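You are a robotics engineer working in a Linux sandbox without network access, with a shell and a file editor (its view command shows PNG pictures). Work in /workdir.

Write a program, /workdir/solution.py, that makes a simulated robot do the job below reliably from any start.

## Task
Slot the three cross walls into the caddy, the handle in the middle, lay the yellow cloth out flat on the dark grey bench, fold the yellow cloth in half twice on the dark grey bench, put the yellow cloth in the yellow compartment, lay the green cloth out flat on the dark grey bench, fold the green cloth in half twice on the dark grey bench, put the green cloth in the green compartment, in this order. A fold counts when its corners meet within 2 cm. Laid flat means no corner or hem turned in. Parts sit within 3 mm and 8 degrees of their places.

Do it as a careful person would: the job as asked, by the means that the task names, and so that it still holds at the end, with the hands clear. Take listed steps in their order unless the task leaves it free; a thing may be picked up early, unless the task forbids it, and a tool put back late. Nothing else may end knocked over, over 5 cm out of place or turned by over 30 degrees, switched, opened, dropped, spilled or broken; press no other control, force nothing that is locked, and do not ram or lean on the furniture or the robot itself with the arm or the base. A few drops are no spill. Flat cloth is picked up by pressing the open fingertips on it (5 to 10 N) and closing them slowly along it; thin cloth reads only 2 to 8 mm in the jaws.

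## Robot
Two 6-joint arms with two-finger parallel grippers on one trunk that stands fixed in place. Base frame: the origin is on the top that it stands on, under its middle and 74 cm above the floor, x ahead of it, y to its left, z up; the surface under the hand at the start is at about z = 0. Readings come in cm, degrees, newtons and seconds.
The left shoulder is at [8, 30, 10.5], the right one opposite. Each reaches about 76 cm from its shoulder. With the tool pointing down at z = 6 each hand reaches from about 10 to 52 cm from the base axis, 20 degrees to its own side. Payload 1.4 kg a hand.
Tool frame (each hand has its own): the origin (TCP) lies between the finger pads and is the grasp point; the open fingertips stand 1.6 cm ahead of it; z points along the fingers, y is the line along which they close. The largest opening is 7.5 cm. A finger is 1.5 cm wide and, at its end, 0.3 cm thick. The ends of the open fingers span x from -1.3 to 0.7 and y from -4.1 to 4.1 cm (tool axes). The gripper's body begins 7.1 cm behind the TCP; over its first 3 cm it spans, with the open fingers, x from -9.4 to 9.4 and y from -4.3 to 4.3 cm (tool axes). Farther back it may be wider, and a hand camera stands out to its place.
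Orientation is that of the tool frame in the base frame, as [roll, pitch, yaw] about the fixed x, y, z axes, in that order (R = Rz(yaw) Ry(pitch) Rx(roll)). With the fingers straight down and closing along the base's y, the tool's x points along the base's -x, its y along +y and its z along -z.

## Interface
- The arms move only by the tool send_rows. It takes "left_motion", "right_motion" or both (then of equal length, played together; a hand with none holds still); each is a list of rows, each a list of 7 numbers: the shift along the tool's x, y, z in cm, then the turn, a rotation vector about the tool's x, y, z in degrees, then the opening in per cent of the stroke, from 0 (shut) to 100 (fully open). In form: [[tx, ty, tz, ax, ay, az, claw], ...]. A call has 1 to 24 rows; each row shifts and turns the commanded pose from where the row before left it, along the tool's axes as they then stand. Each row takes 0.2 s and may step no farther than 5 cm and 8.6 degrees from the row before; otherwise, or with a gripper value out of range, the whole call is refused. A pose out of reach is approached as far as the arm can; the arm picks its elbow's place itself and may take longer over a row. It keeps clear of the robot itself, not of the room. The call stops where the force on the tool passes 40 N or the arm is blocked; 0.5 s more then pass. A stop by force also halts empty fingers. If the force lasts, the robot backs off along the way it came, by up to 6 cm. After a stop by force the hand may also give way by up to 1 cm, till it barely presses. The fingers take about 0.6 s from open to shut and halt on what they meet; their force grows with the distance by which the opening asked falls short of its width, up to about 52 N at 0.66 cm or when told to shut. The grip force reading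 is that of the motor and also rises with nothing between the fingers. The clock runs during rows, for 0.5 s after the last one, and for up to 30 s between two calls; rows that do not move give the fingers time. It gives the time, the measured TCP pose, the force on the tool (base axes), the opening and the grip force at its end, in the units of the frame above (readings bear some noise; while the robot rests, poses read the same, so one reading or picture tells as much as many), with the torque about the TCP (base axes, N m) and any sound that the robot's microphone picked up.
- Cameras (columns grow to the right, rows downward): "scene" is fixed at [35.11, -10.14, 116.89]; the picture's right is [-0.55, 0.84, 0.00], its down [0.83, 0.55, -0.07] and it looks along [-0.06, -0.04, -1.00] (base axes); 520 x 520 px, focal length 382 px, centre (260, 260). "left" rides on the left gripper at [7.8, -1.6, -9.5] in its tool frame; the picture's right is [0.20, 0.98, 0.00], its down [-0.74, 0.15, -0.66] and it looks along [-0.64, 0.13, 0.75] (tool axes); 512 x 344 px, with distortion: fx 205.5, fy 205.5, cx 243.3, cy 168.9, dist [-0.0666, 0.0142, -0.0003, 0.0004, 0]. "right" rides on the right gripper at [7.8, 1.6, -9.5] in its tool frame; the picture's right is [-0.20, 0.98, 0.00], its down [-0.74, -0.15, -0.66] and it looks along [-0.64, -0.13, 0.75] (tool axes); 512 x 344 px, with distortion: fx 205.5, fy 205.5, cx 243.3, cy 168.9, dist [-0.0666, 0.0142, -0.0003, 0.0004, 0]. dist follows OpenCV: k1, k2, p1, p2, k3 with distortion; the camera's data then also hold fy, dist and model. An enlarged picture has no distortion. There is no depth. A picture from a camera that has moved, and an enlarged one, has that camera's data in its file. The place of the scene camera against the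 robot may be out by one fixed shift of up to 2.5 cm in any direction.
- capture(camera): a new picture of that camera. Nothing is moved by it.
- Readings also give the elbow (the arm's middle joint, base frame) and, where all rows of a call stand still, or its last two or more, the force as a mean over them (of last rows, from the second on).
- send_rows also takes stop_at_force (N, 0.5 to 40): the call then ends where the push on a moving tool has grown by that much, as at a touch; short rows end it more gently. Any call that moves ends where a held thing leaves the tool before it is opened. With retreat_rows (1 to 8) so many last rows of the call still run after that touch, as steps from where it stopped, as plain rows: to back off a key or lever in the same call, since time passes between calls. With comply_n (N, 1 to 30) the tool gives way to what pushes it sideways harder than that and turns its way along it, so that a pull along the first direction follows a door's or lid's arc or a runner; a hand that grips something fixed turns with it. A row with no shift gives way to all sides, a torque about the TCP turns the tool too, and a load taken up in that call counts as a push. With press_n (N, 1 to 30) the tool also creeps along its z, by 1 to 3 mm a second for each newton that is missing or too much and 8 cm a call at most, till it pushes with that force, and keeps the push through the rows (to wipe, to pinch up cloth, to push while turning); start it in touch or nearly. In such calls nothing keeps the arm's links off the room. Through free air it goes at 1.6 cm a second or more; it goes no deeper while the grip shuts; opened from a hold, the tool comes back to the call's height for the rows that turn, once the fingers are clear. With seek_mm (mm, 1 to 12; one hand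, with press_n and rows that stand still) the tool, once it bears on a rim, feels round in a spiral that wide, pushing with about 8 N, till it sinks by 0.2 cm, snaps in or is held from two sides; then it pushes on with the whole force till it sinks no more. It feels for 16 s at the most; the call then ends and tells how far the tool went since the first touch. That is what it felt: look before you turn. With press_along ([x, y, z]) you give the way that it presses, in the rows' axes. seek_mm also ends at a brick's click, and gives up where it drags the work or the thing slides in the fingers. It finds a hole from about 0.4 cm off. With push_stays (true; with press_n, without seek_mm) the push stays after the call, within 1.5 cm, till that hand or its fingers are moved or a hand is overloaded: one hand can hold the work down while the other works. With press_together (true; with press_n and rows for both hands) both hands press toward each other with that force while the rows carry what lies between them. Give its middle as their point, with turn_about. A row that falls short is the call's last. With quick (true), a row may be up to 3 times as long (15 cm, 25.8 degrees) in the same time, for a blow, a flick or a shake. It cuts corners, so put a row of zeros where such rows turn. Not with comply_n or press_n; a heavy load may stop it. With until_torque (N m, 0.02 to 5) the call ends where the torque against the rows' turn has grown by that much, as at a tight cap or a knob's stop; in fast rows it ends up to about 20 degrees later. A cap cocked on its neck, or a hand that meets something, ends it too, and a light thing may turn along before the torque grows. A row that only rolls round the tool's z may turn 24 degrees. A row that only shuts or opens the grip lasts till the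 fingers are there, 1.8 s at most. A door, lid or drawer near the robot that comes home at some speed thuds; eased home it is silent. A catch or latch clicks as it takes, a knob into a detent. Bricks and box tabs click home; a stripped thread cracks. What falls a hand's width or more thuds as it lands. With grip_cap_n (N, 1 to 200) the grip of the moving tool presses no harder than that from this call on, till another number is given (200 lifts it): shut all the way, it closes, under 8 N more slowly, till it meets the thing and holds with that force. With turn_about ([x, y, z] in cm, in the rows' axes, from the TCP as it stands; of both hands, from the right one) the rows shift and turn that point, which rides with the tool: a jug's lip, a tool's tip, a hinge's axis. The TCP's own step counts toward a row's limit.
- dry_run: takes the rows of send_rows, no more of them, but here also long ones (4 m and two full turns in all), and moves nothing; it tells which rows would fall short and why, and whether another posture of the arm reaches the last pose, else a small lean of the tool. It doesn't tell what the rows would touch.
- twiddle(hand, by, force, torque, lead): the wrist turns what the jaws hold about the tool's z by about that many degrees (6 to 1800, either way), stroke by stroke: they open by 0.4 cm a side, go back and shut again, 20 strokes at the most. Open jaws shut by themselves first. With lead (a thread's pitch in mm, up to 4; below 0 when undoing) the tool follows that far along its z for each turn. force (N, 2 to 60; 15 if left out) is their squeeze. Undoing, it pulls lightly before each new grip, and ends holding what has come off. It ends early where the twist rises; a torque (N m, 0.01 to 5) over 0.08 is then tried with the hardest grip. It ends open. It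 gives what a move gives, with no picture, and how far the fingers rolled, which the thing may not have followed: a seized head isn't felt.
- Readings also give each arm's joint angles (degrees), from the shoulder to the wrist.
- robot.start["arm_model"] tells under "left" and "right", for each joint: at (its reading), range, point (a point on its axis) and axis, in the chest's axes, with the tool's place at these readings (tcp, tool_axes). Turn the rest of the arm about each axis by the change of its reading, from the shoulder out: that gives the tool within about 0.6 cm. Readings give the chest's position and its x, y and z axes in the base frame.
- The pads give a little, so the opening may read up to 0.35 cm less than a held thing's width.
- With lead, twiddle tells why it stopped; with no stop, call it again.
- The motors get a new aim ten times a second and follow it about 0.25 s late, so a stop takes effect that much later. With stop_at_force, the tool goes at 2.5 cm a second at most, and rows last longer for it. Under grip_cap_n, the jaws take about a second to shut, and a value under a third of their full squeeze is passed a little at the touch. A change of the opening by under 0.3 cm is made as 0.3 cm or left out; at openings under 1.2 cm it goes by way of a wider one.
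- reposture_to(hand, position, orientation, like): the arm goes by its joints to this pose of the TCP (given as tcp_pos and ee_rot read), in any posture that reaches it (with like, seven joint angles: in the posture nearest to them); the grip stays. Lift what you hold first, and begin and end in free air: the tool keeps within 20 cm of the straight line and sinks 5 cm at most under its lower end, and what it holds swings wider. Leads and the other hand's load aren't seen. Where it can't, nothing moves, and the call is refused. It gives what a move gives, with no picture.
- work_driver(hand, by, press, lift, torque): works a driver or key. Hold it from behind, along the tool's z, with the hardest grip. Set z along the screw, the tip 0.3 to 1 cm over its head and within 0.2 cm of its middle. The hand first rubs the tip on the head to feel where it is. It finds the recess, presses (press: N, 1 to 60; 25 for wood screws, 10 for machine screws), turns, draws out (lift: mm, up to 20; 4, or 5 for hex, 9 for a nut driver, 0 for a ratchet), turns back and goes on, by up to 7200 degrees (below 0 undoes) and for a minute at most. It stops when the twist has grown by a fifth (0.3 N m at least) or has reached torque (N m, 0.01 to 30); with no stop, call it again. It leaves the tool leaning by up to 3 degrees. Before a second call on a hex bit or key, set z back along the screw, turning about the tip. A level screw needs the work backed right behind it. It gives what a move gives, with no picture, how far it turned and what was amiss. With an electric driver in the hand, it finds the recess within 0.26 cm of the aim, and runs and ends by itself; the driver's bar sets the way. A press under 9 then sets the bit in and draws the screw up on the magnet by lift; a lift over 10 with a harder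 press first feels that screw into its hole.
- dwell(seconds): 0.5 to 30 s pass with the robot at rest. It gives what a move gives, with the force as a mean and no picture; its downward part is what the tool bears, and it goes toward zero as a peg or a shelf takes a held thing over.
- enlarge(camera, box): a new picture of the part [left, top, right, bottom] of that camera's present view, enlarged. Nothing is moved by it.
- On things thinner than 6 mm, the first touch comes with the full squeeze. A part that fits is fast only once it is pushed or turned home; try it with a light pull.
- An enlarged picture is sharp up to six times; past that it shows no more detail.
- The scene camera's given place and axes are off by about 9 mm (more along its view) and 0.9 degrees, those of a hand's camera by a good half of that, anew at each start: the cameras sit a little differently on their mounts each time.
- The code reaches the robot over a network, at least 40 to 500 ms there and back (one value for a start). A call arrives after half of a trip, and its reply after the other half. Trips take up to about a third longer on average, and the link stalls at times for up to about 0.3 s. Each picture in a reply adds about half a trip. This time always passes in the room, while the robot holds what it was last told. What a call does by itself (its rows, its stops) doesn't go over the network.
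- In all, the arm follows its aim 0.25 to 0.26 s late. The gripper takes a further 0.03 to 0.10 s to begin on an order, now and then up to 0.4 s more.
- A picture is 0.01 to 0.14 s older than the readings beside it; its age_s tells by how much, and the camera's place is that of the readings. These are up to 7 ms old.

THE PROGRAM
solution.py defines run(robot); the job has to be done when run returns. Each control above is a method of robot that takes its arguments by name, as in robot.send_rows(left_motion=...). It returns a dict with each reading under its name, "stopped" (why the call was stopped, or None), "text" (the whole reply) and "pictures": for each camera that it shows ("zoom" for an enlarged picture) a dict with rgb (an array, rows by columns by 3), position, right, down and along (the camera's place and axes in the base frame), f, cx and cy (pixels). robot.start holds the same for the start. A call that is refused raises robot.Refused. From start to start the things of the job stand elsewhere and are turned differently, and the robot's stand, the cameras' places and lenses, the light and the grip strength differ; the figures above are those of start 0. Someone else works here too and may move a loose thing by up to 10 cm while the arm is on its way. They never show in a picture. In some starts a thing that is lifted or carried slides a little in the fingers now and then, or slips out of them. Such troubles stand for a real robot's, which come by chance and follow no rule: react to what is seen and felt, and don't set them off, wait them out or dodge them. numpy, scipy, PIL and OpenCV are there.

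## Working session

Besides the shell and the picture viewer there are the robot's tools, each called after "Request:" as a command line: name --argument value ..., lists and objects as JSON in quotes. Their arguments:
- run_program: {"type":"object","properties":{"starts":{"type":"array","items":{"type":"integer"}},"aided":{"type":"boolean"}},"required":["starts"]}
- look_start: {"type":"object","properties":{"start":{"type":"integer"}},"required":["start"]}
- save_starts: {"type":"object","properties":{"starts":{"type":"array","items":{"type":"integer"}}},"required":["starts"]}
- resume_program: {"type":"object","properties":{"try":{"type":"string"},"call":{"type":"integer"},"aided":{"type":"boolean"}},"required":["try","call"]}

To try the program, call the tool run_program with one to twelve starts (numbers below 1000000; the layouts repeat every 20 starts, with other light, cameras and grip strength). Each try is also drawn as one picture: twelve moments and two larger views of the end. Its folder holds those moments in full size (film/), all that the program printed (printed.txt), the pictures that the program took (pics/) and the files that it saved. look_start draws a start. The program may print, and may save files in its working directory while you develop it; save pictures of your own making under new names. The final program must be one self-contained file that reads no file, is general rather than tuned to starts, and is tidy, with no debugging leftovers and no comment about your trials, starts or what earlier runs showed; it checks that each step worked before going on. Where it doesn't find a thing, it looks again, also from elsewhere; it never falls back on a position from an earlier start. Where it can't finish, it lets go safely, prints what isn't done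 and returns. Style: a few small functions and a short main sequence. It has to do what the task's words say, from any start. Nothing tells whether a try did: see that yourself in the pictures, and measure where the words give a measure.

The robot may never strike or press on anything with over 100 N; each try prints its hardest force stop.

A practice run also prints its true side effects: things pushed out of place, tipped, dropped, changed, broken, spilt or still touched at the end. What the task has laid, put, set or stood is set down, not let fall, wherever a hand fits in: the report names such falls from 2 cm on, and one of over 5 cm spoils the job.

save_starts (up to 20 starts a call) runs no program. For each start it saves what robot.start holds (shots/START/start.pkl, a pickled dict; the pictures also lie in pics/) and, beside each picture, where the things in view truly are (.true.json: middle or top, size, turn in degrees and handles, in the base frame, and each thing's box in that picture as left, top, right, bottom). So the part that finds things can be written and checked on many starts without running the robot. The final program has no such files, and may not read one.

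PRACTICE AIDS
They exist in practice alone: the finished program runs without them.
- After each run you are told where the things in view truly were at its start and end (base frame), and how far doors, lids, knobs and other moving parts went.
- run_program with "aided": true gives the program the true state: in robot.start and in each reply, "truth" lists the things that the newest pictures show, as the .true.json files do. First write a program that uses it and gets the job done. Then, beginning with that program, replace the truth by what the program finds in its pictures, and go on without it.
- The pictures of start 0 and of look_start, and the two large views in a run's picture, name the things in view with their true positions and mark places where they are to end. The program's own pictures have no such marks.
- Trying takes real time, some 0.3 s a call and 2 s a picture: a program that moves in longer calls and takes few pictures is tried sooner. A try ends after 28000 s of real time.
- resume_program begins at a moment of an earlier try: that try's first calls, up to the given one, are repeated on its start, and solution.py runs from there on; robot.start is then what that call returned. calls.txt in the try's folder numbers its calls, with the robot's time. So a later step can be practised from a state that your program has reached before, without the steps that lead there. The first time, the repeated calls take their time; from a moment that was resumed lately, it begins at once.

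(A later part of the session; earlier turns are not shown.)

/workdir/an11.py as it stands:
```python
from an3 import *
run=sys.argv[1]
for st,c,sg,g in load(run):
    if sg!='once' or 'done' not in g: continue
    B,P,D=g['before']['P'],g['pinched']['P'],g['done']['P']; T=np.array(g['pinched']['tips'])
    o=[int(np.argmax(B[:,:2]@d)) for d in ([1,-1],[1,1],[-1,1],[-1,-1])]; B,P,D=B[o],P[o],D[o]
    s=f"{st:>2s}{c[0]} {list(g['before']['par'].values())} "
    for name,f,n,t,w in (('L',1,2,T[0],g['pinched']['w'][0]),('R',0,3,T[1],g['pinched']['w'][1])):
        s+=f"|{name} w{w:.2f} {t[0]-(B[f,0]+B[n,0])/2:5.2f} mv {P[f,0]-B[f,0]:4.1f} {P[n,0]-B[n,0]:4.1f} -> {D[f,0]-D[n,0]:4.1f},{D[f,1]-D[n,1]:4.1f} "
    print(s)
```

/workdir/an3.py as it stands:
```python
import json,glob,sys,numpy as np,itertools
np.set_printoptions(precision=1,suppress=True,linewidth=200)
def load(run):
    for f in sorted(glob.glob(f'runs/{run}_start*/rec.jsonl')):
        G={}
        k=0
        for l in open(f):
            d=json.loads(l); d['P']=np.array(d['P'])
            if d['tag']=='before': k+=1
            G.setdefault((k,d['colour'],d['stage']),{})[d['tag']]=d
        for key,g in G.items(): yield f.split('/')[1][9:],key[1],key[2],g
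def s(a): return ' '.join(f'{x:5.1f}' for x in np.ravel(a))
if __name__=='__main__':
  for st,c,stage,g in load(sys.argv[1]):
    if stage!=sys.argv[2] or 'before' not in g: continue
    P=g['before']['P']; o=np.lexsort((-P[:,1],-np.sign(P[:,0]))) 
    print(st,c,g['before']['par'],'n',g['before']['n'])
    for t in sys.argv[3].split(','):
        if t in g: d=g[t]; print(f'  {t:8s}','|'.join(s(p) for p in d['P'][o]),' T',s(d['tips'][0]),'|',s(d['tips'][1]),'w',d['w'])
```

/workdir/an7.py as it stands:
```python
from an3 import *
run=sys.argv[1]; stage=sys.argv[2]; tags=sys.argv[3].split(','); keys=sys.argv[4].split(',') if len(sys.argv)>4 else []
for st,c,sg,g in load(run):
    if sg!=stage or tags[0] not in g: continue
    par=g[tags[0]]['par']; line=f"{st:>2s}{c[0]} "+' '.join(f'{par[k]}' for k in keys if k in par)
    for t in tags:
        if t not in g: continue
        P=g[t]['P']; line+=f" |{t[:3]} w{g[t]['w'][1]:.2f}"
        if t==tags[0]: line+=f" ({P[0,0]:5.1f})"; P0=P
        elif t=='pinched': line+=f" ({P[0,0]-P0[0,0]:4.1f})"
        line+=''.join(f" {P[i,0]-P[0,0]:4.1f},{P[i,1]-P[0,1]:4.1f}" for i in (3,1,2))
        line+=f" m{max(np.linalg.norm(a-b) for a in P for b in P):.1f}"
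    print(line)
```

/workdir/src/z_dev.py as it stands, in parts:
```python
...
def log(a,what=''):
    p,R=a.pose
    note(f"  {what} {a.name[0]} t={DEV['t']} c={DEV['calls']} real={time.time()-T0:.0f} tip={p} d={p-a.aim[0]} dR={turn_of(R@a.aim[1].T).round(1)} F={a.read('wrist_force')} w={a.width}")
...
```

Request:
run_program --starts '[144,145,146,147,148,149,150,151,152,153,160,163]' --aided true

```text
start 144: the program ran to its end; ended at 821 s after 419 calls; force stops 0; side effects: none; picture: runs/080_start144/film.png
truly, at the start (base frame, cm): end wall middle [25.0, -26.5, 2.3], turned -143.0 degrees; handle wall middle [23.1, -24.0, 3.6], turned -143.0 degrees; end wall middle [21.2, -21.4, 2.3], turned -143.0 degrees; yellow cloth middle [36.0, -59.9, 0.1], its own corners [[51.4, -73.6, 0.1], [49.8, -45.5, 0.1], [21.4, -46.7, 0.1], [23.1, -74.8, 0.3]], 100% lying open; dark grey bench top [13.5, -29.0, 0.0], turned 90.0 degrees; yellow compartment top [35.4, 5.5, 0.5], turned 90.0 degrees; green cloth middle [8.8, -65.7, 0.1], its own corners [[23.9, -79.7, 0.1], [22.9, -51.7, 0.2], [-5.5, -52.2, 0.1], [-4.4, -80.3, 0.1]], 100% lying open; green compartment top [16.6, 5.5, 0.5], turned 90.0 degrees; wall rest middle [23.1, -24.0, 0.8], turned 127.0 degrees; cloth caddy middle [26.0, 5.5, 2.0], turned 90.0 degrees
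truly, at the end (base frame, cm): end wall middle [44.8, 5.6, 2.3], turned -90.0 degrees; handle wall middle [26.0, 5.4, 3.6], turned -90.0 degrees; end wall middle [7.2, 5.5, 2.3], turned -90.0 degrees; yellow cloth middle [35.6, 5.8, 1.0], its own corners [[43.1, 0.6, 1.7], [42.3, -0.2, 0.6], [42.1, 0.2, 0.7], [41.6, -1.2, 1.2]], 27% lying open; dark grey bench top [13.5, -29.0, 0.0], turned 90.0 degrees; yellow compartment top [35.4, 5.5, 0.5], turned 90.0 degrees; green cloth middle [16.5, 5.5, 1.1], its own corners [[23.8, -0.2, 1.6], [23.0, -0.3, 0.6], [23.3, -0.4, 0.7], [22.5, -1.9, 1.2]], 27% lying open; green compartment top [16.6, 5.5, 0.5], turned 90.0 degrees; cloth caddy middle [26.0, 5.5, 2.0], turned 90.0 degrees; wall rest middle [-10.8, -40.8, 0.8], turned -90.0 degrees; wipes carton middle [-13.0, 24.0, 5.5], turned 86.0 degrees

start 145: the program ran to its end; ended at 842 s after 402 calls; force stops 0; side effects: none; picture: runs/080_start145/film.png
truly, at the start (base frame, cm): end wall middle [32.7, -21.4, 2.3], turned -143.0 degrees; handle wall middle [30.7, -18.9, 3.6], turned -143.0 degrees; end wall middle [28.8, -16.3, 2.3], turned -143.0 degrees; yellow cloth middle [34.2, -58.8, 0.0], its own corners [[49.8, -72.3, 0.1], [47.8, -44.3, 0.1], [19.5, -45.8, 0.1], [21.5, -73.8, 0.1]], 100% lying open; dark grey bench top [13.5, -29.0, 0.0], turned 90.0 degrees; yellow compartment top [35.4, 5.5, 0.5], turned 90.0 degrees; green cloth middle [7.6, -63.2, 0.1], its own corners [[24.2, -75.3, 0.1], [19.9, -47.5, 0.2], [-8.2, -51.5, 0.1], [-3.8, -79.3, 0.1]], 100% lying open; green compartment top [16.6, 5.5, 0.5], turned 90.0 degrees; wall rest middle [30.7, -18.9, 0.8], turned 127.0 degrees; cloth caddy middle [26.0, 5.5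, 2.0], turned 90.0 degrees
truly, at the end (base frame, cm): end wall middle [44.9, 5.7, 2.3], turned -90.0 degrees; handle wall middle [26.1, 5.8, 3.6], turned -90.0 degrees; end wall middle [7.3, 5.6, 2.3], turned -90.0 degrees; yellow cloth middle [35.2, 5.4, 1.0], its own corners [[41.3, 1.1, 2.0], [42.4, -1.7, 0.6], [42.9, -1.8, 0.7], [40.3, -0.7, 1.0]], 29% lying open; dark grey bench top [13.5, -29.0, 0.0], turned 90.0 degrees; yellow compartment top [35.5, 5.7, 0.5], turned 90.0 degrees; green cloth middle [16.0, 4.7, 0.9], its own corners [[22.7, -0.4, 1.7], [22.5, -3.0, 0.6], [22.5, -3.2, 0.7], [21.5, -1.4, 1.3]], 30% lying open; green compartment top [16.7, 5.7, 0.5], turned 90.0 degrees; cloth caddy middle [26.1, 5.7, 2.0], turned 90.0 degrees; wall rest middle [-10.3, -40.3, 0.8], turned -91.0 degrees; wipes carton middle [-13.0, 24.0, 5.5], turned 86.0 degrees

start 146: the program ran to its end; ended at 775 s after 410 calls; force stops 0; side effects: none; picture: runs/080_start146/film.png
truly, at the start (base frame, cm): end wall middle [26.0, -22.8, 2.3], turned 165.0 degrees; handle wall middle [26.8, -19.7, 3.6], turned 165.0 degrees; end wall middle [27.6, -16.6, 2.3], turned 165.0 degrees; yellow cloth middle [35.5, -66.4, 0.0], its own corners [[47.2, -83.4, 0.1], [52.4, -55.7, 0.1], [24.5, -50.1, 0.1], [19.4, -77.7, 0.1]], 100% lying open; dark grey bench top [13.5, -29.0, 0.0], turned 90.0 degrees; yellow compartment top [35.4, 5.5, 0.5], turned 90.0 degrees; green cloth middle [9.3, -65.5, 0.1], its own corners [[21.0, -82.5, 0.1], [26.2, -54.8, 0.1], [-1.6, -49.2, 0.1], [-6.8, -76.8, 0.1]], 100% lying open; green compartment top [16.6, 5.5, 0.5], turned 90.0 degrees; wall rest middle [26.8, -19.7, 0.8], turned 75.0 degrees; cloth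 caddy middle [26.0, 5.5, 2.0], turned 90.0 degrees
truly, at the end (base frame, cm): end wall middle [44.7, 5.7, 2.3], turned -90.0 degrees; handle wall middle [26.0, 5.6, 3.6], turned -90.0 degrees; end wall middle [7.1, 5.5, 2.3], turned -90.0 degrees; yellow cloth middle [34.9, 5.7, 1.0], its own corners [[42.2, -0.2, 2.1], [42.0, 0.2, 0.6], [42.0, 0.1, 0.7], [41.2, -1.0, 1.3]], 26% lying open; dark grey bench top [13.5, -29.0, 0.0], turned 90.0 degrees; yellow compartment top [35.4, 5.6, 0.5], turned 90.0 degrees; green cloth middle [16.5, 6.0, 0.9], its own corners [[23.8, 0.0, 1.7], [23.7, 0.5, 0.6], [23.8, 0.4, 0.7], [22.8, -0.8, 1.5]], 27% lying open; green compartment top [16.6, 5.5, 0.5], turned 90.0 degrees; cloth caddy middle [26.0, 5.5, 2.0], turned 90.0 degrees; wall rest middle [-9.2, -40.4, 0.8], turned -121.0 degrees

start 147: the program ran to its end; ended at 730 s after 407 calls; force stops 0; side effects: none; picture: runs/080_start147/film.png
truly, at the start (base frame, cm): end wall middle [27.3, -17.7, 2.3], turned -145.0 degrees; handle wall middle [25.5, -15.1, 3.6], turned -145.0 degrees; end wall middle [23.7, -12.5, 2.3], turned -145.0 degrees; yellow cloth middle [35.9, -66.9, 0.1], its own corners [[48.9, -82.9, 0.1], [51.8, -54.9, 0.1], [23.7, -51.5, 0.1], [20.8, -79.5, 0.3]], 100% lying open; yellow compartment top [35.4, 5.5, 0.5], turned 90.0 degrees; green cloth middle [10.4, -60.7, 0.1], its own corners [[24.0, -76.2, 0.1], [25.9, -48.1, 0.1], [-2.4, -45.8, 0.1], [-4.2, -73.8, 0.1]], 100% lying open; green compartment top [16.6, 5.5, 0.5], turned 90.0 degrees; wall rest middle [25.5, -15.1, 0.8], turned 125.0 degrees; cloth caddy middle [26.0, 5.5, 2.0], turned 90.0 degrees
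truly, at the end (base frame, cm): end wall middle [44.7, 5.5, 2.3], turned -90.0 degrees; handle wall middle [25.9, 5.4, 3.6], turned -90.0 degrees; end wall middle [7.1, 5.5, 2.3], turned -90.0 degrees; yellow cloth middle [35.0, 5.3, 1.0], its own corners [[42.2, -1.1, 1.7], [41.9, -0.6, 0.6], [41.9, -0.7, 0.7], [40.5, -2.1, 1.1]], 27% lying open; dark grey bench top [13.5, -29.0, 0.0], turned 90.0 degrees; yellow compartment top [35.3, 5.5, 0.5], turned 90.0 degrees; green cloth middle [16.6, 5.2, 1.0], its own corners [[24.1, -0.8, 1.7], [23.3, -0.4, 0.6], [23.6, -0.6, 0.7], [23.2, -1.6, 1.4]], 27% lying open; green compartment top [16.5, 5.5, 0.5], turned 90.0 degrees; cloth caddy middle [25.9, 5.5, 2.0], turned 90.0 degrees; wall rest middle [-10.1, -40.6, 0.8], turned -91.0 degrees

start 148: the program ran to its end; ended at 864 s after 444 calls; force stops 0; side effects: none; picture: runs/080_start148/film.png
truly, at the start (base frame, cm): end wall middle [22.8, -17.9, 2.3], turned -157.0 degrees; handle wall middle [21.5, -15.0, 3.6], turned -157.0 degrees; end wall middle [20.3, -12.0, 2.3], turned -157.0 degrees; yellow cloth middle [38.1, -58.9, 0.0], its own corners [[50.6, -75.3, 0.1], [53.5, -47.5, -2.2], [26.4, -43.1, 0.1], [22.6, -71.0, 0.1]], 100% lying open; dark grey bench top [13.5, -29.0, 0.0], turned 90.0 degrees; yellow compartment top [35.4, 5.5, 0.5], turned 90.0 degrees; green cloth middle [11.3, -68.4, 0.1], its own corners [[24.4, -84.3, 0.1], [27.2, -56.3, 0.1], [-1.0, -53.1, 0.1], [-3.7, -81.1, 0.1]], 100% lying open; green compartment top [16.6, 5.5, 0.5], turned 90.0 degrees; wall rest middle [21.5, -15.0, 0.8], turned 113.0 degrees; cloth caddy middle [26.0, 5.5, 2.0], turned 90.0 degrees
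truly, at the end (base frame, cm): end wall middle [7.2, 5.4, 2.3], turned -90.0 degrees; handle wall middle [26.0, 5.4, 3.6], turned -90.0 degrees; end wall middle [44.8, 5.5, 2.3], turned -90.0 degrees; yellow cloth middle [35.8, 5.2, 0.9], its own corners [[43.3, -0.7, 1.9], [42.8, -0.5, 0.6], [42.8, -0.6, 0.7], [42.3, -1.3, 1.1]], 27% lying open; dark grey bench top [13.5, -29.0, 0.0], turned 90.0 degrees; yellow compartment top [35.4, 5.5, 0.5], turned 90.0 degrees; green cloth middle [16.5, 5.3, 0.9], its own corners [[23.4, -1.3, 1.5], [23.5, -0.4, 0.6], [23.6, -0.4, 0.7], [22.4, -1.5, 1.8]], 27% lying open; green compartment top [16.6, 5.5, 0.5], turned 90.0 degrees; cloth caddy middle [26.0, 5.5, 2.0], turned 90.0 degrees; wall rest middle [-9.1, -40.8, 0.8], turned -91.0 degrees

start 149: the program ran to its end; ended at 749 s after 393 calls; force stops 0; side effects: none; picture: runs/080_start149/film.png
truly, at the start (base frame, cm): end wall middle [23.6, -17.8, 2.3], turned -176.0 degrees; handle wall middle [23.4, -14.6, 3.6], turned -176.0 degrees; end wall middle [23.2, -11.4, 2.3], turned -176.0 degrees; yellow cloth middle [38.0, -60.6, 0.0], its own corners [[48.3, -78.5, 0.1], [53.4, -51.4, -3.7], [28.5, -43.4, 0.1], [21.0, -70.5, 0.1]], 100% lying open; dark grey bench top [13.5, -29.0, 0.0], turned 90.0 degrees; yellow compartment top [35.4, 5.5, 0.5], turned 90.0 degrees; green cloth middle [13.1, -61.0, 0.1], its own corners [[27.7, -75.6, 0.1], [27.8, -47.5, 0.2], [-0.6, -46.9, 0.1], [-0.7, -75.0, 0.1]], 100% lying open; green compartment top [16.6, 5.5, 0.5], turned 90.0 degrees; wall rest middle [23.4, -14.6, 0.8], turned 94.0 degrees; cloth caddy middle [26.0, 5.5, 2.0], turned 90.0 degrees
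truly, at the end (base frame, cm): end wall middle [44.8, 5.6, 2.3], turned -90.0 degrees; handle wall middle [26.0, 5.6, 3.6], turned -90.0 degrees; end wall middle [7.2, 5.6, 2.3], turned -90.0 degrees; yellow cloth middle [34.0, 4.5, 1.0], its own corners [[40.4, -0.7, 1.9], [40.1, -3.6, 0.6], [40.2, -3.6, 1.3], [39.2, -1.8, 0.9]], 30% lying open; dark grey bench top [13.5, -29.0, 0.0], turned 90.0 degrees; yellow compartment top [35.4, 5.5, 0.5], turned 90.0 degrees; green cloth middle [17.1, 5.7, 0.9], its own corners [[24.3, -0.3, 1.6], [23.7, -0.5, 0.6], [24.0, -0.4, 0.6], [23.3, -1.3, 1.2]], 27% lying open; green compartment top [16.6, 5.5, 0.5], turned 90.0 degrees; cloth caddy middle [26.0, 5.5, 2.0], turned 90.0 degrees; wall rest middle [-10.3, -40.3, 0.8], turned -90.0 degrees

start 150: the program ran to its end; ended at 853 s after 410 calls; force stops 0; side effects: none; picture: runs/080_start150/film.png
truly, at the start (base frame, cm): end wall middle [29.4, -23.1, 2.3], turned 174.0 degrees; handle wall middle [29.7, -19.9, 3.6], turned 174.0 degrees; end wall middle [30.1, -16.8, 2.3], turned 174.0 degrees; yellow cloth middle [39.0, -66.0, 0.0], its own corners [[52.2, -81.9, 0.1], [53.2, -54.0, -3.0], [26.7, -50.7, 0.1], [24.0, -78.7, 0.3]], 100% lying open; dark grey bench top [13.5, -29.0, 0.0], turned 90.0 degrees; yellow compartment top [35.4, 5.5, 0.5], turned 90.0 degrees; green cloth middle [12.1, -60.5, 0.1], its own corners [[24.0, -77.3, 0.2], [28.8, -49.6, 0.1], [1.0, -44.3, 0.1], [-3.8, -72.0, 0.1]], 100% lying open; green compartment top [16.6, 5.5, 0.5], turned 90.0 degrees; wall rest middle [29.7, -19.9, 0.8], turned 84.0 degrees; cloth caddy middle [26.0, 5.5, 2.0], turned 90.0 degrees
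truly, at the end (base frame, cm): end wall middle [44.8, 5.6, 2.3], turned -90.0 degrees; handle wall middle [26.0, 5.7, 3.6], turned -90.0 degrees; end wall middle [7.2, 5.6, 2.3], turned -90.0 degrees; yellow cloth middle [36.9, 5.2, 1.0], its own corners [[44.4, -0.7, 1.6], [43.8, -0.4, 0.6], [44.0, -0.4, 0.7], [43.4, -1.6, 0.9]], 27% lying open; dark grey bench top [13.5, -29.0, 0.0], turned 90.0 degrees; yellow compartment top [35.4, 5.6, 0.5], turned 90.0 degrees; green cloth middle [16.3, 3.4, 1.0], its own corners [[23.4, -2.1, 1.8], [23.0, -2.1, 0.6], [23.1, -2.5, 0.7], [22.9, -3.6, 1.5]], 28% lying open; green compartment top [16.6, 5.5, 0.5], turned 90.0 degrees; cloth caddy middle [26.0, 5.6, 2.0], turned 90.0 degrees; wall rest middle [-10.3, -40.2, 0.8], turned -91.0 degrees; wipes carton middle [-13.0, 24.0, 5.5], turned 86.0 degrees

start 151: the program ran to its end; ended at 732 s after 393 calls; force stops 0; side effects: none; picture: runs/080_start151/film.png
truly, at the start (base frame, cm): end wall middle [31.4, -20.7, 2.3], turned 176.0 degrees; handle wall middle [31.6, -17.5, 3.6], turned 176.0 degrees; end wall middle [31.8, -14.3, 2.3], turned 176.0 degrees; yellow cloth middle [44.3, -66.8, 0.0], its own corners [[59.3, -79.3, -3.2], [57.0, -51.4, 0.1], [28.8, -54.8, 0.1], [32.7, -82.7, 0.1]], 100% lying open; dark grey bench top [18.5, -29.0, 0.0], turned 90.0 degrees; yellow compartment top [40.4, 5.5, 0.5], turned 90.0 degrees; green cloth middle [16.2, -71.2, 0.1], its own corners [[34.1, -81.5, 0.3], [26.8, -54.3, 0.1], [-0.8, -61.3, 0.1], [6.6, -88.4, 0.1]], 100% lying open; green compartment top [21.6, 5.5, 0.5], turned 90.0 degrees; wall rest middle [31.6, -17.5, 0.8], turned 86.0 degrees; cloth caddy middle [31.0, 5.5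, 2.0], turned 90.0 degrees
truly, at the end (base frame, cm): end wall middle [49.7, 5.4, 2.3], turned -90.0 degrees; handle wall middle [30.9, 5.4, 3.6], turned -90.0 degrees; end wall middle [12.1, 5.6, 2.3], turned -90.0 degrees; yellow cloth middle [39.0, 4.5, 1.0], its own corners [[45.2, -1.0, 1.9], [45.0, -3.6, 0.6], [45.2, -3.7, 1.0], [43.8, -2.0, 1.2]], 30% lying open; dark grey bench top [18.5, -29.0, 0.0], turned 90.0 degrees; yellow compartment top [40.3, 5.4, 0.5], turned 90.0 degrees; green cloth middle [20.1, 4.7, 1.0], its own corners [[26.4, -0.9, 1.6], [26.2, -3.3, 0.6], [26.3, -3.3, 0.7], [25.3, -1.6, 1.6]], 28% lying open; green compartment top [21.5, 5.5, 0.5], turned 90.0 degrees; cloth caddy middle [30.9, 5.5, 2.0], turned 90.0 degrees; wall rest middle [-10.7, -40.0, 0.8], turned -91.0 degrees; wipes carton middle [-8.0, 24.0, 5.5], turned 86.0 degrees

start 152: the program ran to its end; ended at 237 s after 141 calls; force stops 0; side effects: none; picture: runs/080_start152/film.png
truly, at the start (base frame, cm): end wall middle [31.0, -28.2, 2.3], turned -157.0 degrees; handle wall middle [29.8, -25.2, 3.6], turned -157.0 degrees; end wall middle [28.6, -22.3, 2.3], turned -157.0 degrees; yellow cloth middle [34.8, -60.8, 0.1], its own corners [[50.5, -73.8, 0.1], [48.0, -45.9, 0.1], [19.7, -48.5, 0.1], [22.5, -75.9, 0.3]], 100% lying open; dark grey bench top [13.5, -29.0, 0.0], turned 90.0 degrees; yellow compartment top [35.4, 5.5, 0.5], turned 90.0 degrees; green cloth middle [12.9, -63.9, 1.2], its own corners [[7.0, -74.7, 0.2], [21.0, -71.8, 0.1], [21.6, -55.2, 0.1], [2.6, -53.2, 0.1]], 43% lying open; green compartment top [16.6, 5.5, 0.5], turned 90.0 degrees; wall rest middle [29.8, -25.2, 0.8], turned 113.0 degrees;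 cloth caddy middle [26.0, 5.5, 2.0], turned 90.0 degrees
truly, at the end (base frame, cm): end wall middle [44.8, 5.4, 2.3], turned -90.0 degrees; handle wall middle [25.9, 5.6, 3.6], turned -90.0 degrees; end wall middle [7.2, 5.4, 2.3], turned -90.0 degrees; yellow cloth middle [34.8, -60.8, 0.1], its own corners [[50.5, -73.8, 0.1], [48.0, -45.9, 0.1], [19.7, -48.5, 0.1], [22.5, -75.9, 0.3]], 100% lying open; dark grey bench top [13.5, -29.0, 0.0], turned 90.0 degrees; yellow compartment top [35.3, 5.5, 0.5], turned 90.0 degrees; green cloth middle [12.9, -63.9, 1.2], its own corners [[7.0, -74.7, 0.2], [21.0, -71.8, 0.1], [21.6, -55.2, 0.1], [2.6, -53.2, 0.1]], 43% lying open; green compartment top [16.5, 5.5, 0.5], turned 90.0 degrees; wall rest middle [30.0, -25.6, 0.8], turned 112.0 degrees; cloth caddy middle [25.9, 5.5, 2.0], turned 90.0 degrees

start 153: the program ran to its end; ended at 978 s after 549 calls; force stops 0; side effects: none; picture: runs/080_start153/film.png
truly, at the start (base frame, cm): end wall middle [30.5, -18.9, 2.3], turned -151.0 degrees; handle wall middle [29.0, -16.1, 3.6], turned -151.0 degrees; end wall middle [27.4, -13.2, 2.3], turned -151.0 degrees; yellow cloth middle [39.6, -58.9, 0.1], its own corners [[54.4, -73.1, 0.1], [53.8, -45.0, 0.1], [25.4, -45.5, 0.1], [26.1, -72.8, 0.3]], 100% lying open; dark grey bench top [18.5, -29.0, 0.0], turned 90.0 degrees; yellow compartment top [40.4, 5.5, 0.5], turned 90.0 degrees; green cloth middle [17.9, -63.9, 1.2], its own corners [[12.0, -74.7, 0.2], [26.0, -71.8, 0.1], [26.5, -55.1, 0.1], [7.6, -53.2, 0.1]], 43% lying open; green compartment top [21.6, 5.5, 0.5], turned 90.0 degrees; wall rest middle [29.0, -16.1, 0.8], turned 119.0 degrees; cloth caddy middle [31.0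, 5.5, 2.0], turned 90.0 degrees
truly, at the end (base frame, cm): end wall middle [49.5, 5.7, 2.3], turned -90.0 degrees; handle wall middle [30.7, 5.8, 3.6], turned -90.0 degrees; end wall middle [11.9, 5.9, 2.3], turned -90.0 degrees; yellow cloth middle [40.1, 6.2, 1.0], its own corners [[47.3, -0.1, 1.5], [46.4, -0.3, 0.6], [46.7, -0.3, 0.6], [44.8, -1.1, 1.7]], 27% lying open; dark grey bench top [18.5, -29.0, 0.0], turned 90.0 degrees; yellow compartment top [40.1, 5.7, 0.5], turned 90.0 degrees; green cloth middle [21.2, 5.0, 1.0], its own corners [[25.8, -3.4, 2.0], [28.0, 0.6, 0.9], [27.2, -2.4, 0.6], [27.6, -2.0, 0.7]], 29% lying open; green compartment top [21.3, 5.8, 0.5], turned 90.0 degrees; cloth caddy middle [30.7, 5.8, 2.0], turned 90.0 degrees; wall rest middle [-10.8, -40.5, 0.8], turned -90.0 degrees; wipes carton middle [-8.0, 24.0, 5.5], turned 86.0 degrees

start 160: the program ran to its end; ended at 178 s after 98 calls; force stops 0; side effects: caddy end0 on the floor; picture: runs/080_start160/film.png
truly, at the start (base frame, cm): end wall middle [27.3, -18.4, 2.3], turned 165.0 degrees; handle wall middle [28.1, -15.3, 3.6], turned 165.0 degrees; end wall middle [28.9, -12.2, 2.3], turned 165.0 degrees; yellow cloth middle [43.2, -65.6, 0.0], its own corners [[59.5, -76.8, -2.7], [54.6, -49.3, 0.1], [26.7, -54.8, 0.1], [32.8, -82.3, 0.3]], 100% lying open; dark grey bench top [18.5, -29.0, 0.0], turned 90.0 degrees; yellow compartment top [40.4, 5.5, 0.5], turned 90.0 degrees; green cloth middle [15.8, -65.2, 0.1], its own corners [[25.3, -83.5, 0.1], [33.9, -56.8, 0.1], [7.1, -47.6, 0.1], [-1.6, -74.4, 0.1]], 100% lying open; green compartment top [21.6, 5.5, 0.5], turned 90.0 degrees; wall rest middle [28.1, -15.3, 0.8],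 turned 75.0 degrees; cloth caddy middle [31.0, 5.5, 2.0], turned 90.0 degrees
truly, at the end (base frame, cm): end wall middle [79.9, 17.1, -73.7], turned -150.0 degrees; handle wall middle [31.0, 5.4, 3.6], turned -90.0 degrees; end wall middle [29.1, -11.8, 2.3], turned 165.0 degrees; yellow cloth middle [43.2, -65.6, 0.0], its own corners [[59.5, -76.8, -2.7], [54.6, -49.3, 0.1], [26.7, -54.8, 0.1], [32.8, -82.3, 0.3]], 100% lying open; dark grey bench top [18.5, -29.0, 0.0], turned 90.0 degrees; yellow compartment top [40.4, 5.5, 0.5], turned 90.0 degrees; green cloth middle [15.8, -65.2, 0.1], its own corners [[25.3, -83.5, 0.1], [33.9, -56.8, 0.1], [7.1, -47.6, 0.1], [-1.6, -74.4, 0.1]], 100% lying open; green compartment top [21.6, 5.5, 0.5], turned 90.0 degrees; cloth caddy middle [31.0, 5.5, 2.0], turned 90.0 degrees; wall rest middle [28.2, -14.9, 0.8], turned 75.0 degrees

start 163: the program ran to its end; ended at 803 s after 400 calls; force stops 1, the hardest at 40 N; side effects: none; picture: runs/080_start163/film.png
truly, at the start (base frame, cm): end wall middle [26.5, -19.2, 2.3], turned 162.0 degrees; handle wall middle [27.4, -16.2, 3.6], turned 162.0 degrees; end wall middle [28.4, -13.1, 2.3], turned 162.0 degrees; yellow cloth middle [43.9, -64.1, 0.0], its own corners [[55.8, -81.0, 0.1], [58.3, -53.3, -3.7], [32.8, -47.8, 0.1], [27.9, -75.6, 0.1]], 100% lying open; yellow compartment top [40.4, 5.5, 0.5], turned 90.0 degrees; green cloth middle [14.5, -67.4, 0.0], its own corners [[28.9, -82.1, 0.1], [29.3, -54.0, 0.1], [0.9, -53.2, 0.1], [0.6, -81.3, 0.1]], 100% lying open; green compartment top [21.6, 5.5, 0.5], turned 90.0 degrees; wall rest middle [27.4, -16.2, 0.8], turned 72.0 degrees; cloth caddy middle [31.0, 5.5, 2.0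], turned 90.0 degrees
truly, at the end (base frame, cm): end wall middle [48.9, 5.3, 2.3], turned -92.0 degrees; handle wall middle [30.2, 5.9, 3.6], turned -92.0 degrees; end wall middle [11.3, 6.7, 2.3], turned -92.0 degrees; yellow cloth middle [38.4, 5.7, 1.1], its own corners [[44.7, -0.8, 2.1], [44.8, -0.3, 0.6], [44.8, -0.3, 0.7], [43.7, -1.7, 1.5]], 26% lying open; dark grey bench top [18.5, -29.0, 0.0], turned 90.0 degrees; yellow compartment top [39.5, 5.6, 0.5], turned 88.0 degrees; green cloth middle [33.3, -26.2, 0.2], its own corners [[28.2, -41.4, 0.1], [25.2, -13.5, 0.1], [25.0, -13.3, 0.2], [29.0, -41.0, 0.2]], 52% lying open; green compartment top [20.7, 6.3, 0.5], turned 88.0 degrees; cloth caddy middle [30.1, 6.0, 2.0], turned 88.0 degrees
```

```bash
cd /workdir; cat > ov.sh <<'E'
for d in runs/$1_start*; do echo "-- ${d#*start} stuck $(grep -c stuck $d/log.txt) $(grep -E "RETRY|TROUBLE|Error|TEXT| tug| spread" $d/log.txt | cut -c1-${2:-110} | tr '\n' ';') $(grep '^## ' $d/log.txt | tail -1)"; done
E
bash ov.sh 080; python3 an11.py 080; python3 an7.py 080 twice before,pinched,done path
```

```text
-- 144 stuck 0  ## greenin call 419 t=819.9
-- 145 stuck 0  ## greenin call 402 t=841.0
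-- 146 stuck 0  ## greenin call 410 t=774.0
-- 147 stuck 0  ## greenin call 407 t=729.9
-- 148 stuck 0 RETRY put_in Lost('the fingers did not get the cloth'); ## greenin call 444 t=863.0
-- 149 stuck 0  ## greenin call 393 t=748.0
-- 150 stuck 0  ## greenin call 410 t=851.7
-- 151 stuck 0  ## greenin call 393 t=731.8
-- 152 stuck 0 RETRY move_rest Lost('a part is not where it was');RETRY move_rest Lost('a part is not where it was'); 
-- 153 stuck 0  tug [ 41.58 -44.97   0.  ]; tug [ 47.96 -16.02   0.  ]; tug [ 47.96 -13.81   0.  ];RETRY put_in Lost('the fingers did not get the cloth'); ## greenin call 549 t=977.1
-- 160 stuck 0 RETRY seat_wall Slipped('stopped in row 4 (right hand): the held thing left the tool; the commanded pose is no;RETRY seat_wall Lost('the wall is not to be seen'); 
-- 163 stuck 3 TROUBLE stopped in row 4 (left hand): the force on the tool passed its limit at 40 N (the readings are from af; ## greenflat call 369 t=743.9
144y [] |L w0.19  0.19 mv -2.4  2.0 -> -0.5,-0.2 |R w0.19  0.32 mv -2.1  2.3 ->  0.3, 0.1 
144g [] |L w0.19  0.04 mv -2.7  1.7 -> -0.8,-0.1 |R w0.18  0.02 mv -2.0  2.1 ->  0.5, 0.2 
145y [] |L w0.21 -0.03 mv -2.2  2.3 -> -0.5,-0.1 |R w0.20  0.33 mv -2.1  2.0 ->  0.8, 0.3 
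145g [] |L w0.18  0.31 mv -2.3  2.2 -> -0.5,-0.2 |R w0.24  0.28 mv -2.1  2.0 ->  0.5, 0.3 
146y [] |L w0.20  0.14 mv -2.4  2.0 -> -0.5,-0.4 |R w0.20 -0.20 mv -2.3  1.8 ->  0.3,-0.2 
146g [] |L w0.17  0.76 mv -2.2  2.1 -> -0.6,-0.2 |R w0.20 -0.02 mv -2.0  2.2 ->  0.4,-0.0 
147y [] |L w0.22  0.89 mv -3.2  2.0 -> -0.9,-0.2 |R w0.22  0.51 mv -2.1  2.0 ->  0.3, 0.2 
147g [] |L w0.22  0.81 mv -2.0  2.4 -> -0.2,-0.2 |R w0.22  0.42 mv -2.0  2.2 ->  0.5, 0.1 
148y [] |L w0.18  0.05 mv -2.2  2.2 -> -0.9,-0.1 |R w0.18  0.65 mv -2.4  1.7 ->  0.6, 0.2 
148g [] |L w0.18  0.48 mv -2.1  2.3 -> -1.0, 0.0 |R w0.18  0.66 mv -2.2  2.0 ->  0.5, 0.2 
149y [] |L w0.15  0.36 mv -2.1  2.2 -> -0.5,-0.3 |R w0.19  0.50 mv -2.0  2.0 ->  0.5, 0.1 
149g [] |L w0.19  0.23 mv -2.4  1.9 -> -0.5,-0.4 |R w0.19  0.07 mv -2.2  2.1 ->  0.4, 0.2 
150y [] |L w0.19  0.37 mv -2.1  2.2 -> -0.6,-0.2 |R w0.19  0.36 mv -2.1  2.1 ->  0.6, 0.1 
150g [] |L w0.19  1.83 mv -2.1  2.5 -> -0.4,-0.1 |R w0.22  1.97 mv -2.0  2.0 ->  0.6, 0.1 
151y [] |L w0.18  0.72 mv -2.4  2.2 -> -0.5,-0.5 |R w0.22  0.44 mv -1.9  2.2 ->  0.4,-0.0 
151g [] |L w0.18  0.77 mv -2.2  2.2 -> -0.4,-0.3 |R w0.19  0.40 mv -2.0  2.1 ->  0.5, 0.1 
153y [] |L w0.22  0.71 mv -0.8  2.7 -> -2.2,-0.3 |R w0.13  0.41 mv -2.1  2.0 ->  0.5, 0.3 
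153g [] |L w0.22  0.02 mv -1.9  2.2 ->  0.4, 0.7 |R w0.20 -0.07 mv -1.8  1.7 ->  0.7, 0.6 
163y [] |L w0.20  0.67 mv -2.2  2.3 -> -0.8,-0.5 |R w0.21  0.75 mv -2.2  1.7 ->  0.1,-0.1 
144y low |bef w4.98 ( 14.5) -0.2, 0.5 -28.0, 0.3 -27.9,-0.0 m28.0 |pin w0.32 (-3.8)  0.8, 1.0 -23.9, 0.2 -23.6, 0.3 m24.7 |don w2.98 -1.6, 0.9  0.3,-0.6  1.1,-1.0 m3.4
144g arc |bef w5.02 ( 14.4) -0.1, 0.8 -27.8, 0.6 -27.6, 0.1 m27.8 |pin w0.34 (-3.6)  0.4, 1.0 -24.2, 0.5 -23.8,-0.1 m24.7 |don w2.98 -1.3, 1.1  0.9, 0.0  1.3,-0.8 m3.2
145y low |bef w5.05 ( 14.6) -0.1, 0.5 -27.7, 1.0 -27.4, 0.2 m27.7 |pin w0.33 (-3.5)  0.7, 0.9 -24.2, 0.6 -23.9,-0.2 m24.9 |don w3.01 -1.6, 0.6 -2.0,-1.4 -1.5,-2.4 m3.1
145g low |bef w5.04 ( 14.4) -0.2, 0.5 -27.7, 0.8 -27.3, 0.3 m27.7 |pin w0.32 (-3.4)  0.5, 0.9 -24.3, 0.9 -23.9, 0.4 m24.8 |don w3.03 -0.9, 0.8 -1.0,-0.3 -0.9,-1.0 m2.0
146y mid |bef w4.96 ( 14.4) -0.4, 0.4 -27.9, 0.3 -28.1,-0.0 m28.1 |pin w0.32 (-3.8)  0.9, 0.9 -24.1, 0.4 -24.3, 0.0 m25.2 |don w3.02 -0.8, 0.9  0.7, 0.0  0.5,-0.2 m2.0
146g mid |bef w5.02 ( 14.2) -0.2, 0.6 -27.8, 0.6 -27.8, 0.2 m27.8 |pin w0.49 (-3.3)  0.4, 0.8 -24.5, 0.3 -24.5,-0.1 m25.0 |don w2.96 -0.7, 0.8  0.7,-0.0  0.7,-0.5 m2.1
147y arc |bef w5.00 ( 14.5) -0.2, 0.9 -27.8, 0.4 -27.6, 0.2 m27.8 |pin w0.36 (-3.5)  0.8, 1.3 -24.3, 0.2 -24.2,-0.1 m25.1 |don w3.02 -0.8, 1.1  1.1,-0.2  1.1,-0.5 m2.5
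147g arc |bef w4.97 ( 14.5) -0.2, 0.3 -27.8, 0.7 -27.7, 0.2 m27.8 |pin w0.36 (-4.0)  0.8, 0.4 -23.8, 0.8 -23.7, 0.3 m24.6 |don w3.06 -0.7, 0.4  0.6, 0.5  0.6,-0.1 m1.6
148y mid |bef w5.04 ( 14.3) -0.0, 0.9 -27.9, 0.7 -27.8, 0.1 m27.9 |pin w0.32 (-3.4)  0.9, 1.2 -24.5, 0.6 -24.4,-0.0 m25.4 |don w3.02 -0.6, 1.2  0.4, 0.3  0.5,-0.1 m2.0
148g mid |bef w4.97 ( 14.2)  0.1, 1.0 -27.8, 0.7 -27.6, 0.2 m27.9 |pin w0.29 (-3.2)  0.5, 1.2 -24.6, 0.7 -24.4, 0.2 m25.1 |don w3.02 -0.4, 0.9  1.3,-0.3  1.3,-0.8 m2.7
149y low |bef w4.98 ( 14.4) -0.3, 0.5 -27.6, 0.6 -27.5, 0.1 m27.6 |pin w0.34 (-3.5)  0.9, 0.9 -24.1, 0.6 -24.0, 0.1 m25.0 |don w2.96 -1.1, 0.8 -1.1,-0.6 -1.0,-1.1 m2.0
149g low |bef w4.98 ( 14.4) -0.4, 0.5 -27.8, 0.4 -27.7,-0.0 m27.8 |pin w0.34 (-3.5)  0.6, 0.8 -24.4, 0.4 -24.2,-0.0 m25.1 |don w2.96 -1.1, 0.9  0.1, 0.2  0.2,-0.2 m1.7
150y arc |bef w5.02 ( 14.6) -0.2, 0.6 -27.9, 0.4 -27.9,-0.2 m27.9 |pin w0.37 (-3.4)  0.9, 1.1 -24.5, 0.7 -24.4, 0.1 m25.4 |don w3.01 -1.0, 1.1  0.7, 0.1  0.8,-0.4 m2.3
150g mid |bef w4.99 ( 14.5) -0.1, 0.4 -28.2, 0.4 -28.1,-0.2 m28.2 |pin w0.34 (-3.9)  0.7, 0.5 -23.3, 0.2 -23.0,-0.2 m24.1 |don w2.98 -2.0, 0.9  0.0, 0.0  0.3,-0.9 m3.1
151y mid |bef w4.94 ( 14.7) -0.4, 0.5 -27.9, 0.1 -28.0,-0.2 m28.0 |pin w0.32 (-3.5)  0.7, 1.0 -24.4,-0.2 -24.5,-0.5 m25.3 |don w2.96 -1.2, 1.3 -1.1,-1.2 -1.3,-1.6 m3.0
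151g low |bef w4.97 ( 14.6) -0.3, 0.4 -27.7, 0.4 -27.7,-0.1 m27.7 |pin w0.38 (-3.8)  0.8, 0.5 -23.9, 0.0 -23.9,-0.5 m24.7 |don w2.95 -0.6, 0.5 -0.8,-0.5 -0.7,-1.0 m1.7
153y arc |bef w5.04 ( 14.7) -0.2, 2.2 -27.8,-0.1 -27.6,-0.6 m27.8 |pin w0.33 (-3.9)  0.1, 2.1 -23.9,-0.2 -23.7,-0.8 m24.1 |don w2.97 -0.7, 2.1  0.3, 0.3  0.5,-0.2 m2.8
153g arc |bef w4.99 ( 14.6) -28.1,-0.0 -0.7, 0.5 -28.7, 0.6 m28.7 |pin w0.37 (-2.2) -25.7,-0.6 -1.1, 0.5 -26.4, 0.2 m26.4 |don w2.99  3.2,-2.3  3.3,-0.2  2.4,-1.6 m3.9
163y mid |bef w5.04 ( 14.4) -0.4, 0.9 -27.8, 0.3 -27.8, 0.2 m27.8 |pin w0.33 (-3.8)  0.5, 1.2 -23.8, 0.7 -23.6, 0.9 m24.4 |don w2.98 -1.8, 1.2 -0.1,-0.8  0.7,-1.2 m3.5
```

```bash
cd /workdir; ls; wc -l src/*; cat mk.sh; cat e41.py
```

```text
__pycache__
an.py
an10.py
an11.py
an12.py
an13.py
an14.py
an15.py
an16.py
an2.py
an3.py
an4.py
an5.py
an6.py
an7.py
an8.py
an9.py
calfit.pkl
dev.py
e1.py
e10.py
e11.py
e12.py
e13.py
e14.py
e15.py
e16.py
e17.py
e18.py
e19.py
e2.py
e20.py
e21.py
e22.py
e23.py
e24.py
e25.py
e26.py
e27.py
e28.py
e29.py
e3.py
e30.py
e31.py
e32.py
e33.py
e34.py
e35.py
e36.py
e37.py
e38.py
e39.py
e4.py
e40.py
e41.py
e5.py
e6.py
e7.py
e8.py
e9.py
ed.py
geo.py
kin.py
last.sh
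lg.sh
lib.py
lib0.py
mk.sh
mock.py
mockc.py
mockr.py
mont.py
old
ov.sh
pics
pics.py
runs
sh.sh
shots
solution.py
src
start0
t1.py
t10.py
t11.py
t12.py
t13.py
t14.py
t15.py
t16.py
t17.py
t18.py
t19.py
t2.py
t20.py
t21.py
t22.py
t23.py
t24.py
t25.py
t26.py
t27.py
t28.py
t29.py
t3.py
t30.py
t4.py
t5.py
t6.py
t7.py
t8.py
t9.py
v
x_lib.py
x_ridge.py
   98 src/a_head.py
  216 src/b_arm.py
   99 src/c_view.py
  231 src/d_fit.py
   67 src/e_calibrate.py
  111 src/f_cell.py
  257 src/g_walls.py
  508 src/h_cloth.py
  110 src/z_dev.py
 1697 total
cd /workdir; cat src/[a-y]_*.py src/z_dev.py $1 > solution.py


def run(robot):
    cell=DEV['cell']=Cell(Spy(robot))
    rng=np.random.default_rng(int(robot.start['pictures']['scene']['rgb'].astype(int).sum()))
    pick=lambda *v: v[rng.integers(len(v))]
    def stage(name,**par): DEV['stage']=name; PAR.clear(); PAR.update(par); note('PAR',name,par)
    try:
        survey(cell); cell.find_rest(); home=cell.rest.pose
        for index in (0,1,-1): slot_wall(cell,index)
        cell.persist(move_rest,A(-10,-40.7,0))
        for colour in ('yellow','green'):
            DEV['colour']=colour; mark(cell,colour)
            try:
                stage('flat'); p=lay_flat(cell,colour); mark(cell,colour+'flat',p=p)
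                stage('once'); p=fold_once(cell,colour,p); mark(cell,colour+'once',p=p)
                stage('twice',path=pick('low','mid','arc'),depth=4.3); p=fold_twice(cell,colour,p); mark(cell,colour+'twice',p=p)
                stage('in',depth=pick(2.3,3,3.7)); put_in(cell,colour,p); mark(cell,colour+'in')
            except Trouble as e:
                note('TROUBLE',e,traceback.format_exc()); cell.let_go(); return
    except Exception: note(traceback.format_exc())
```

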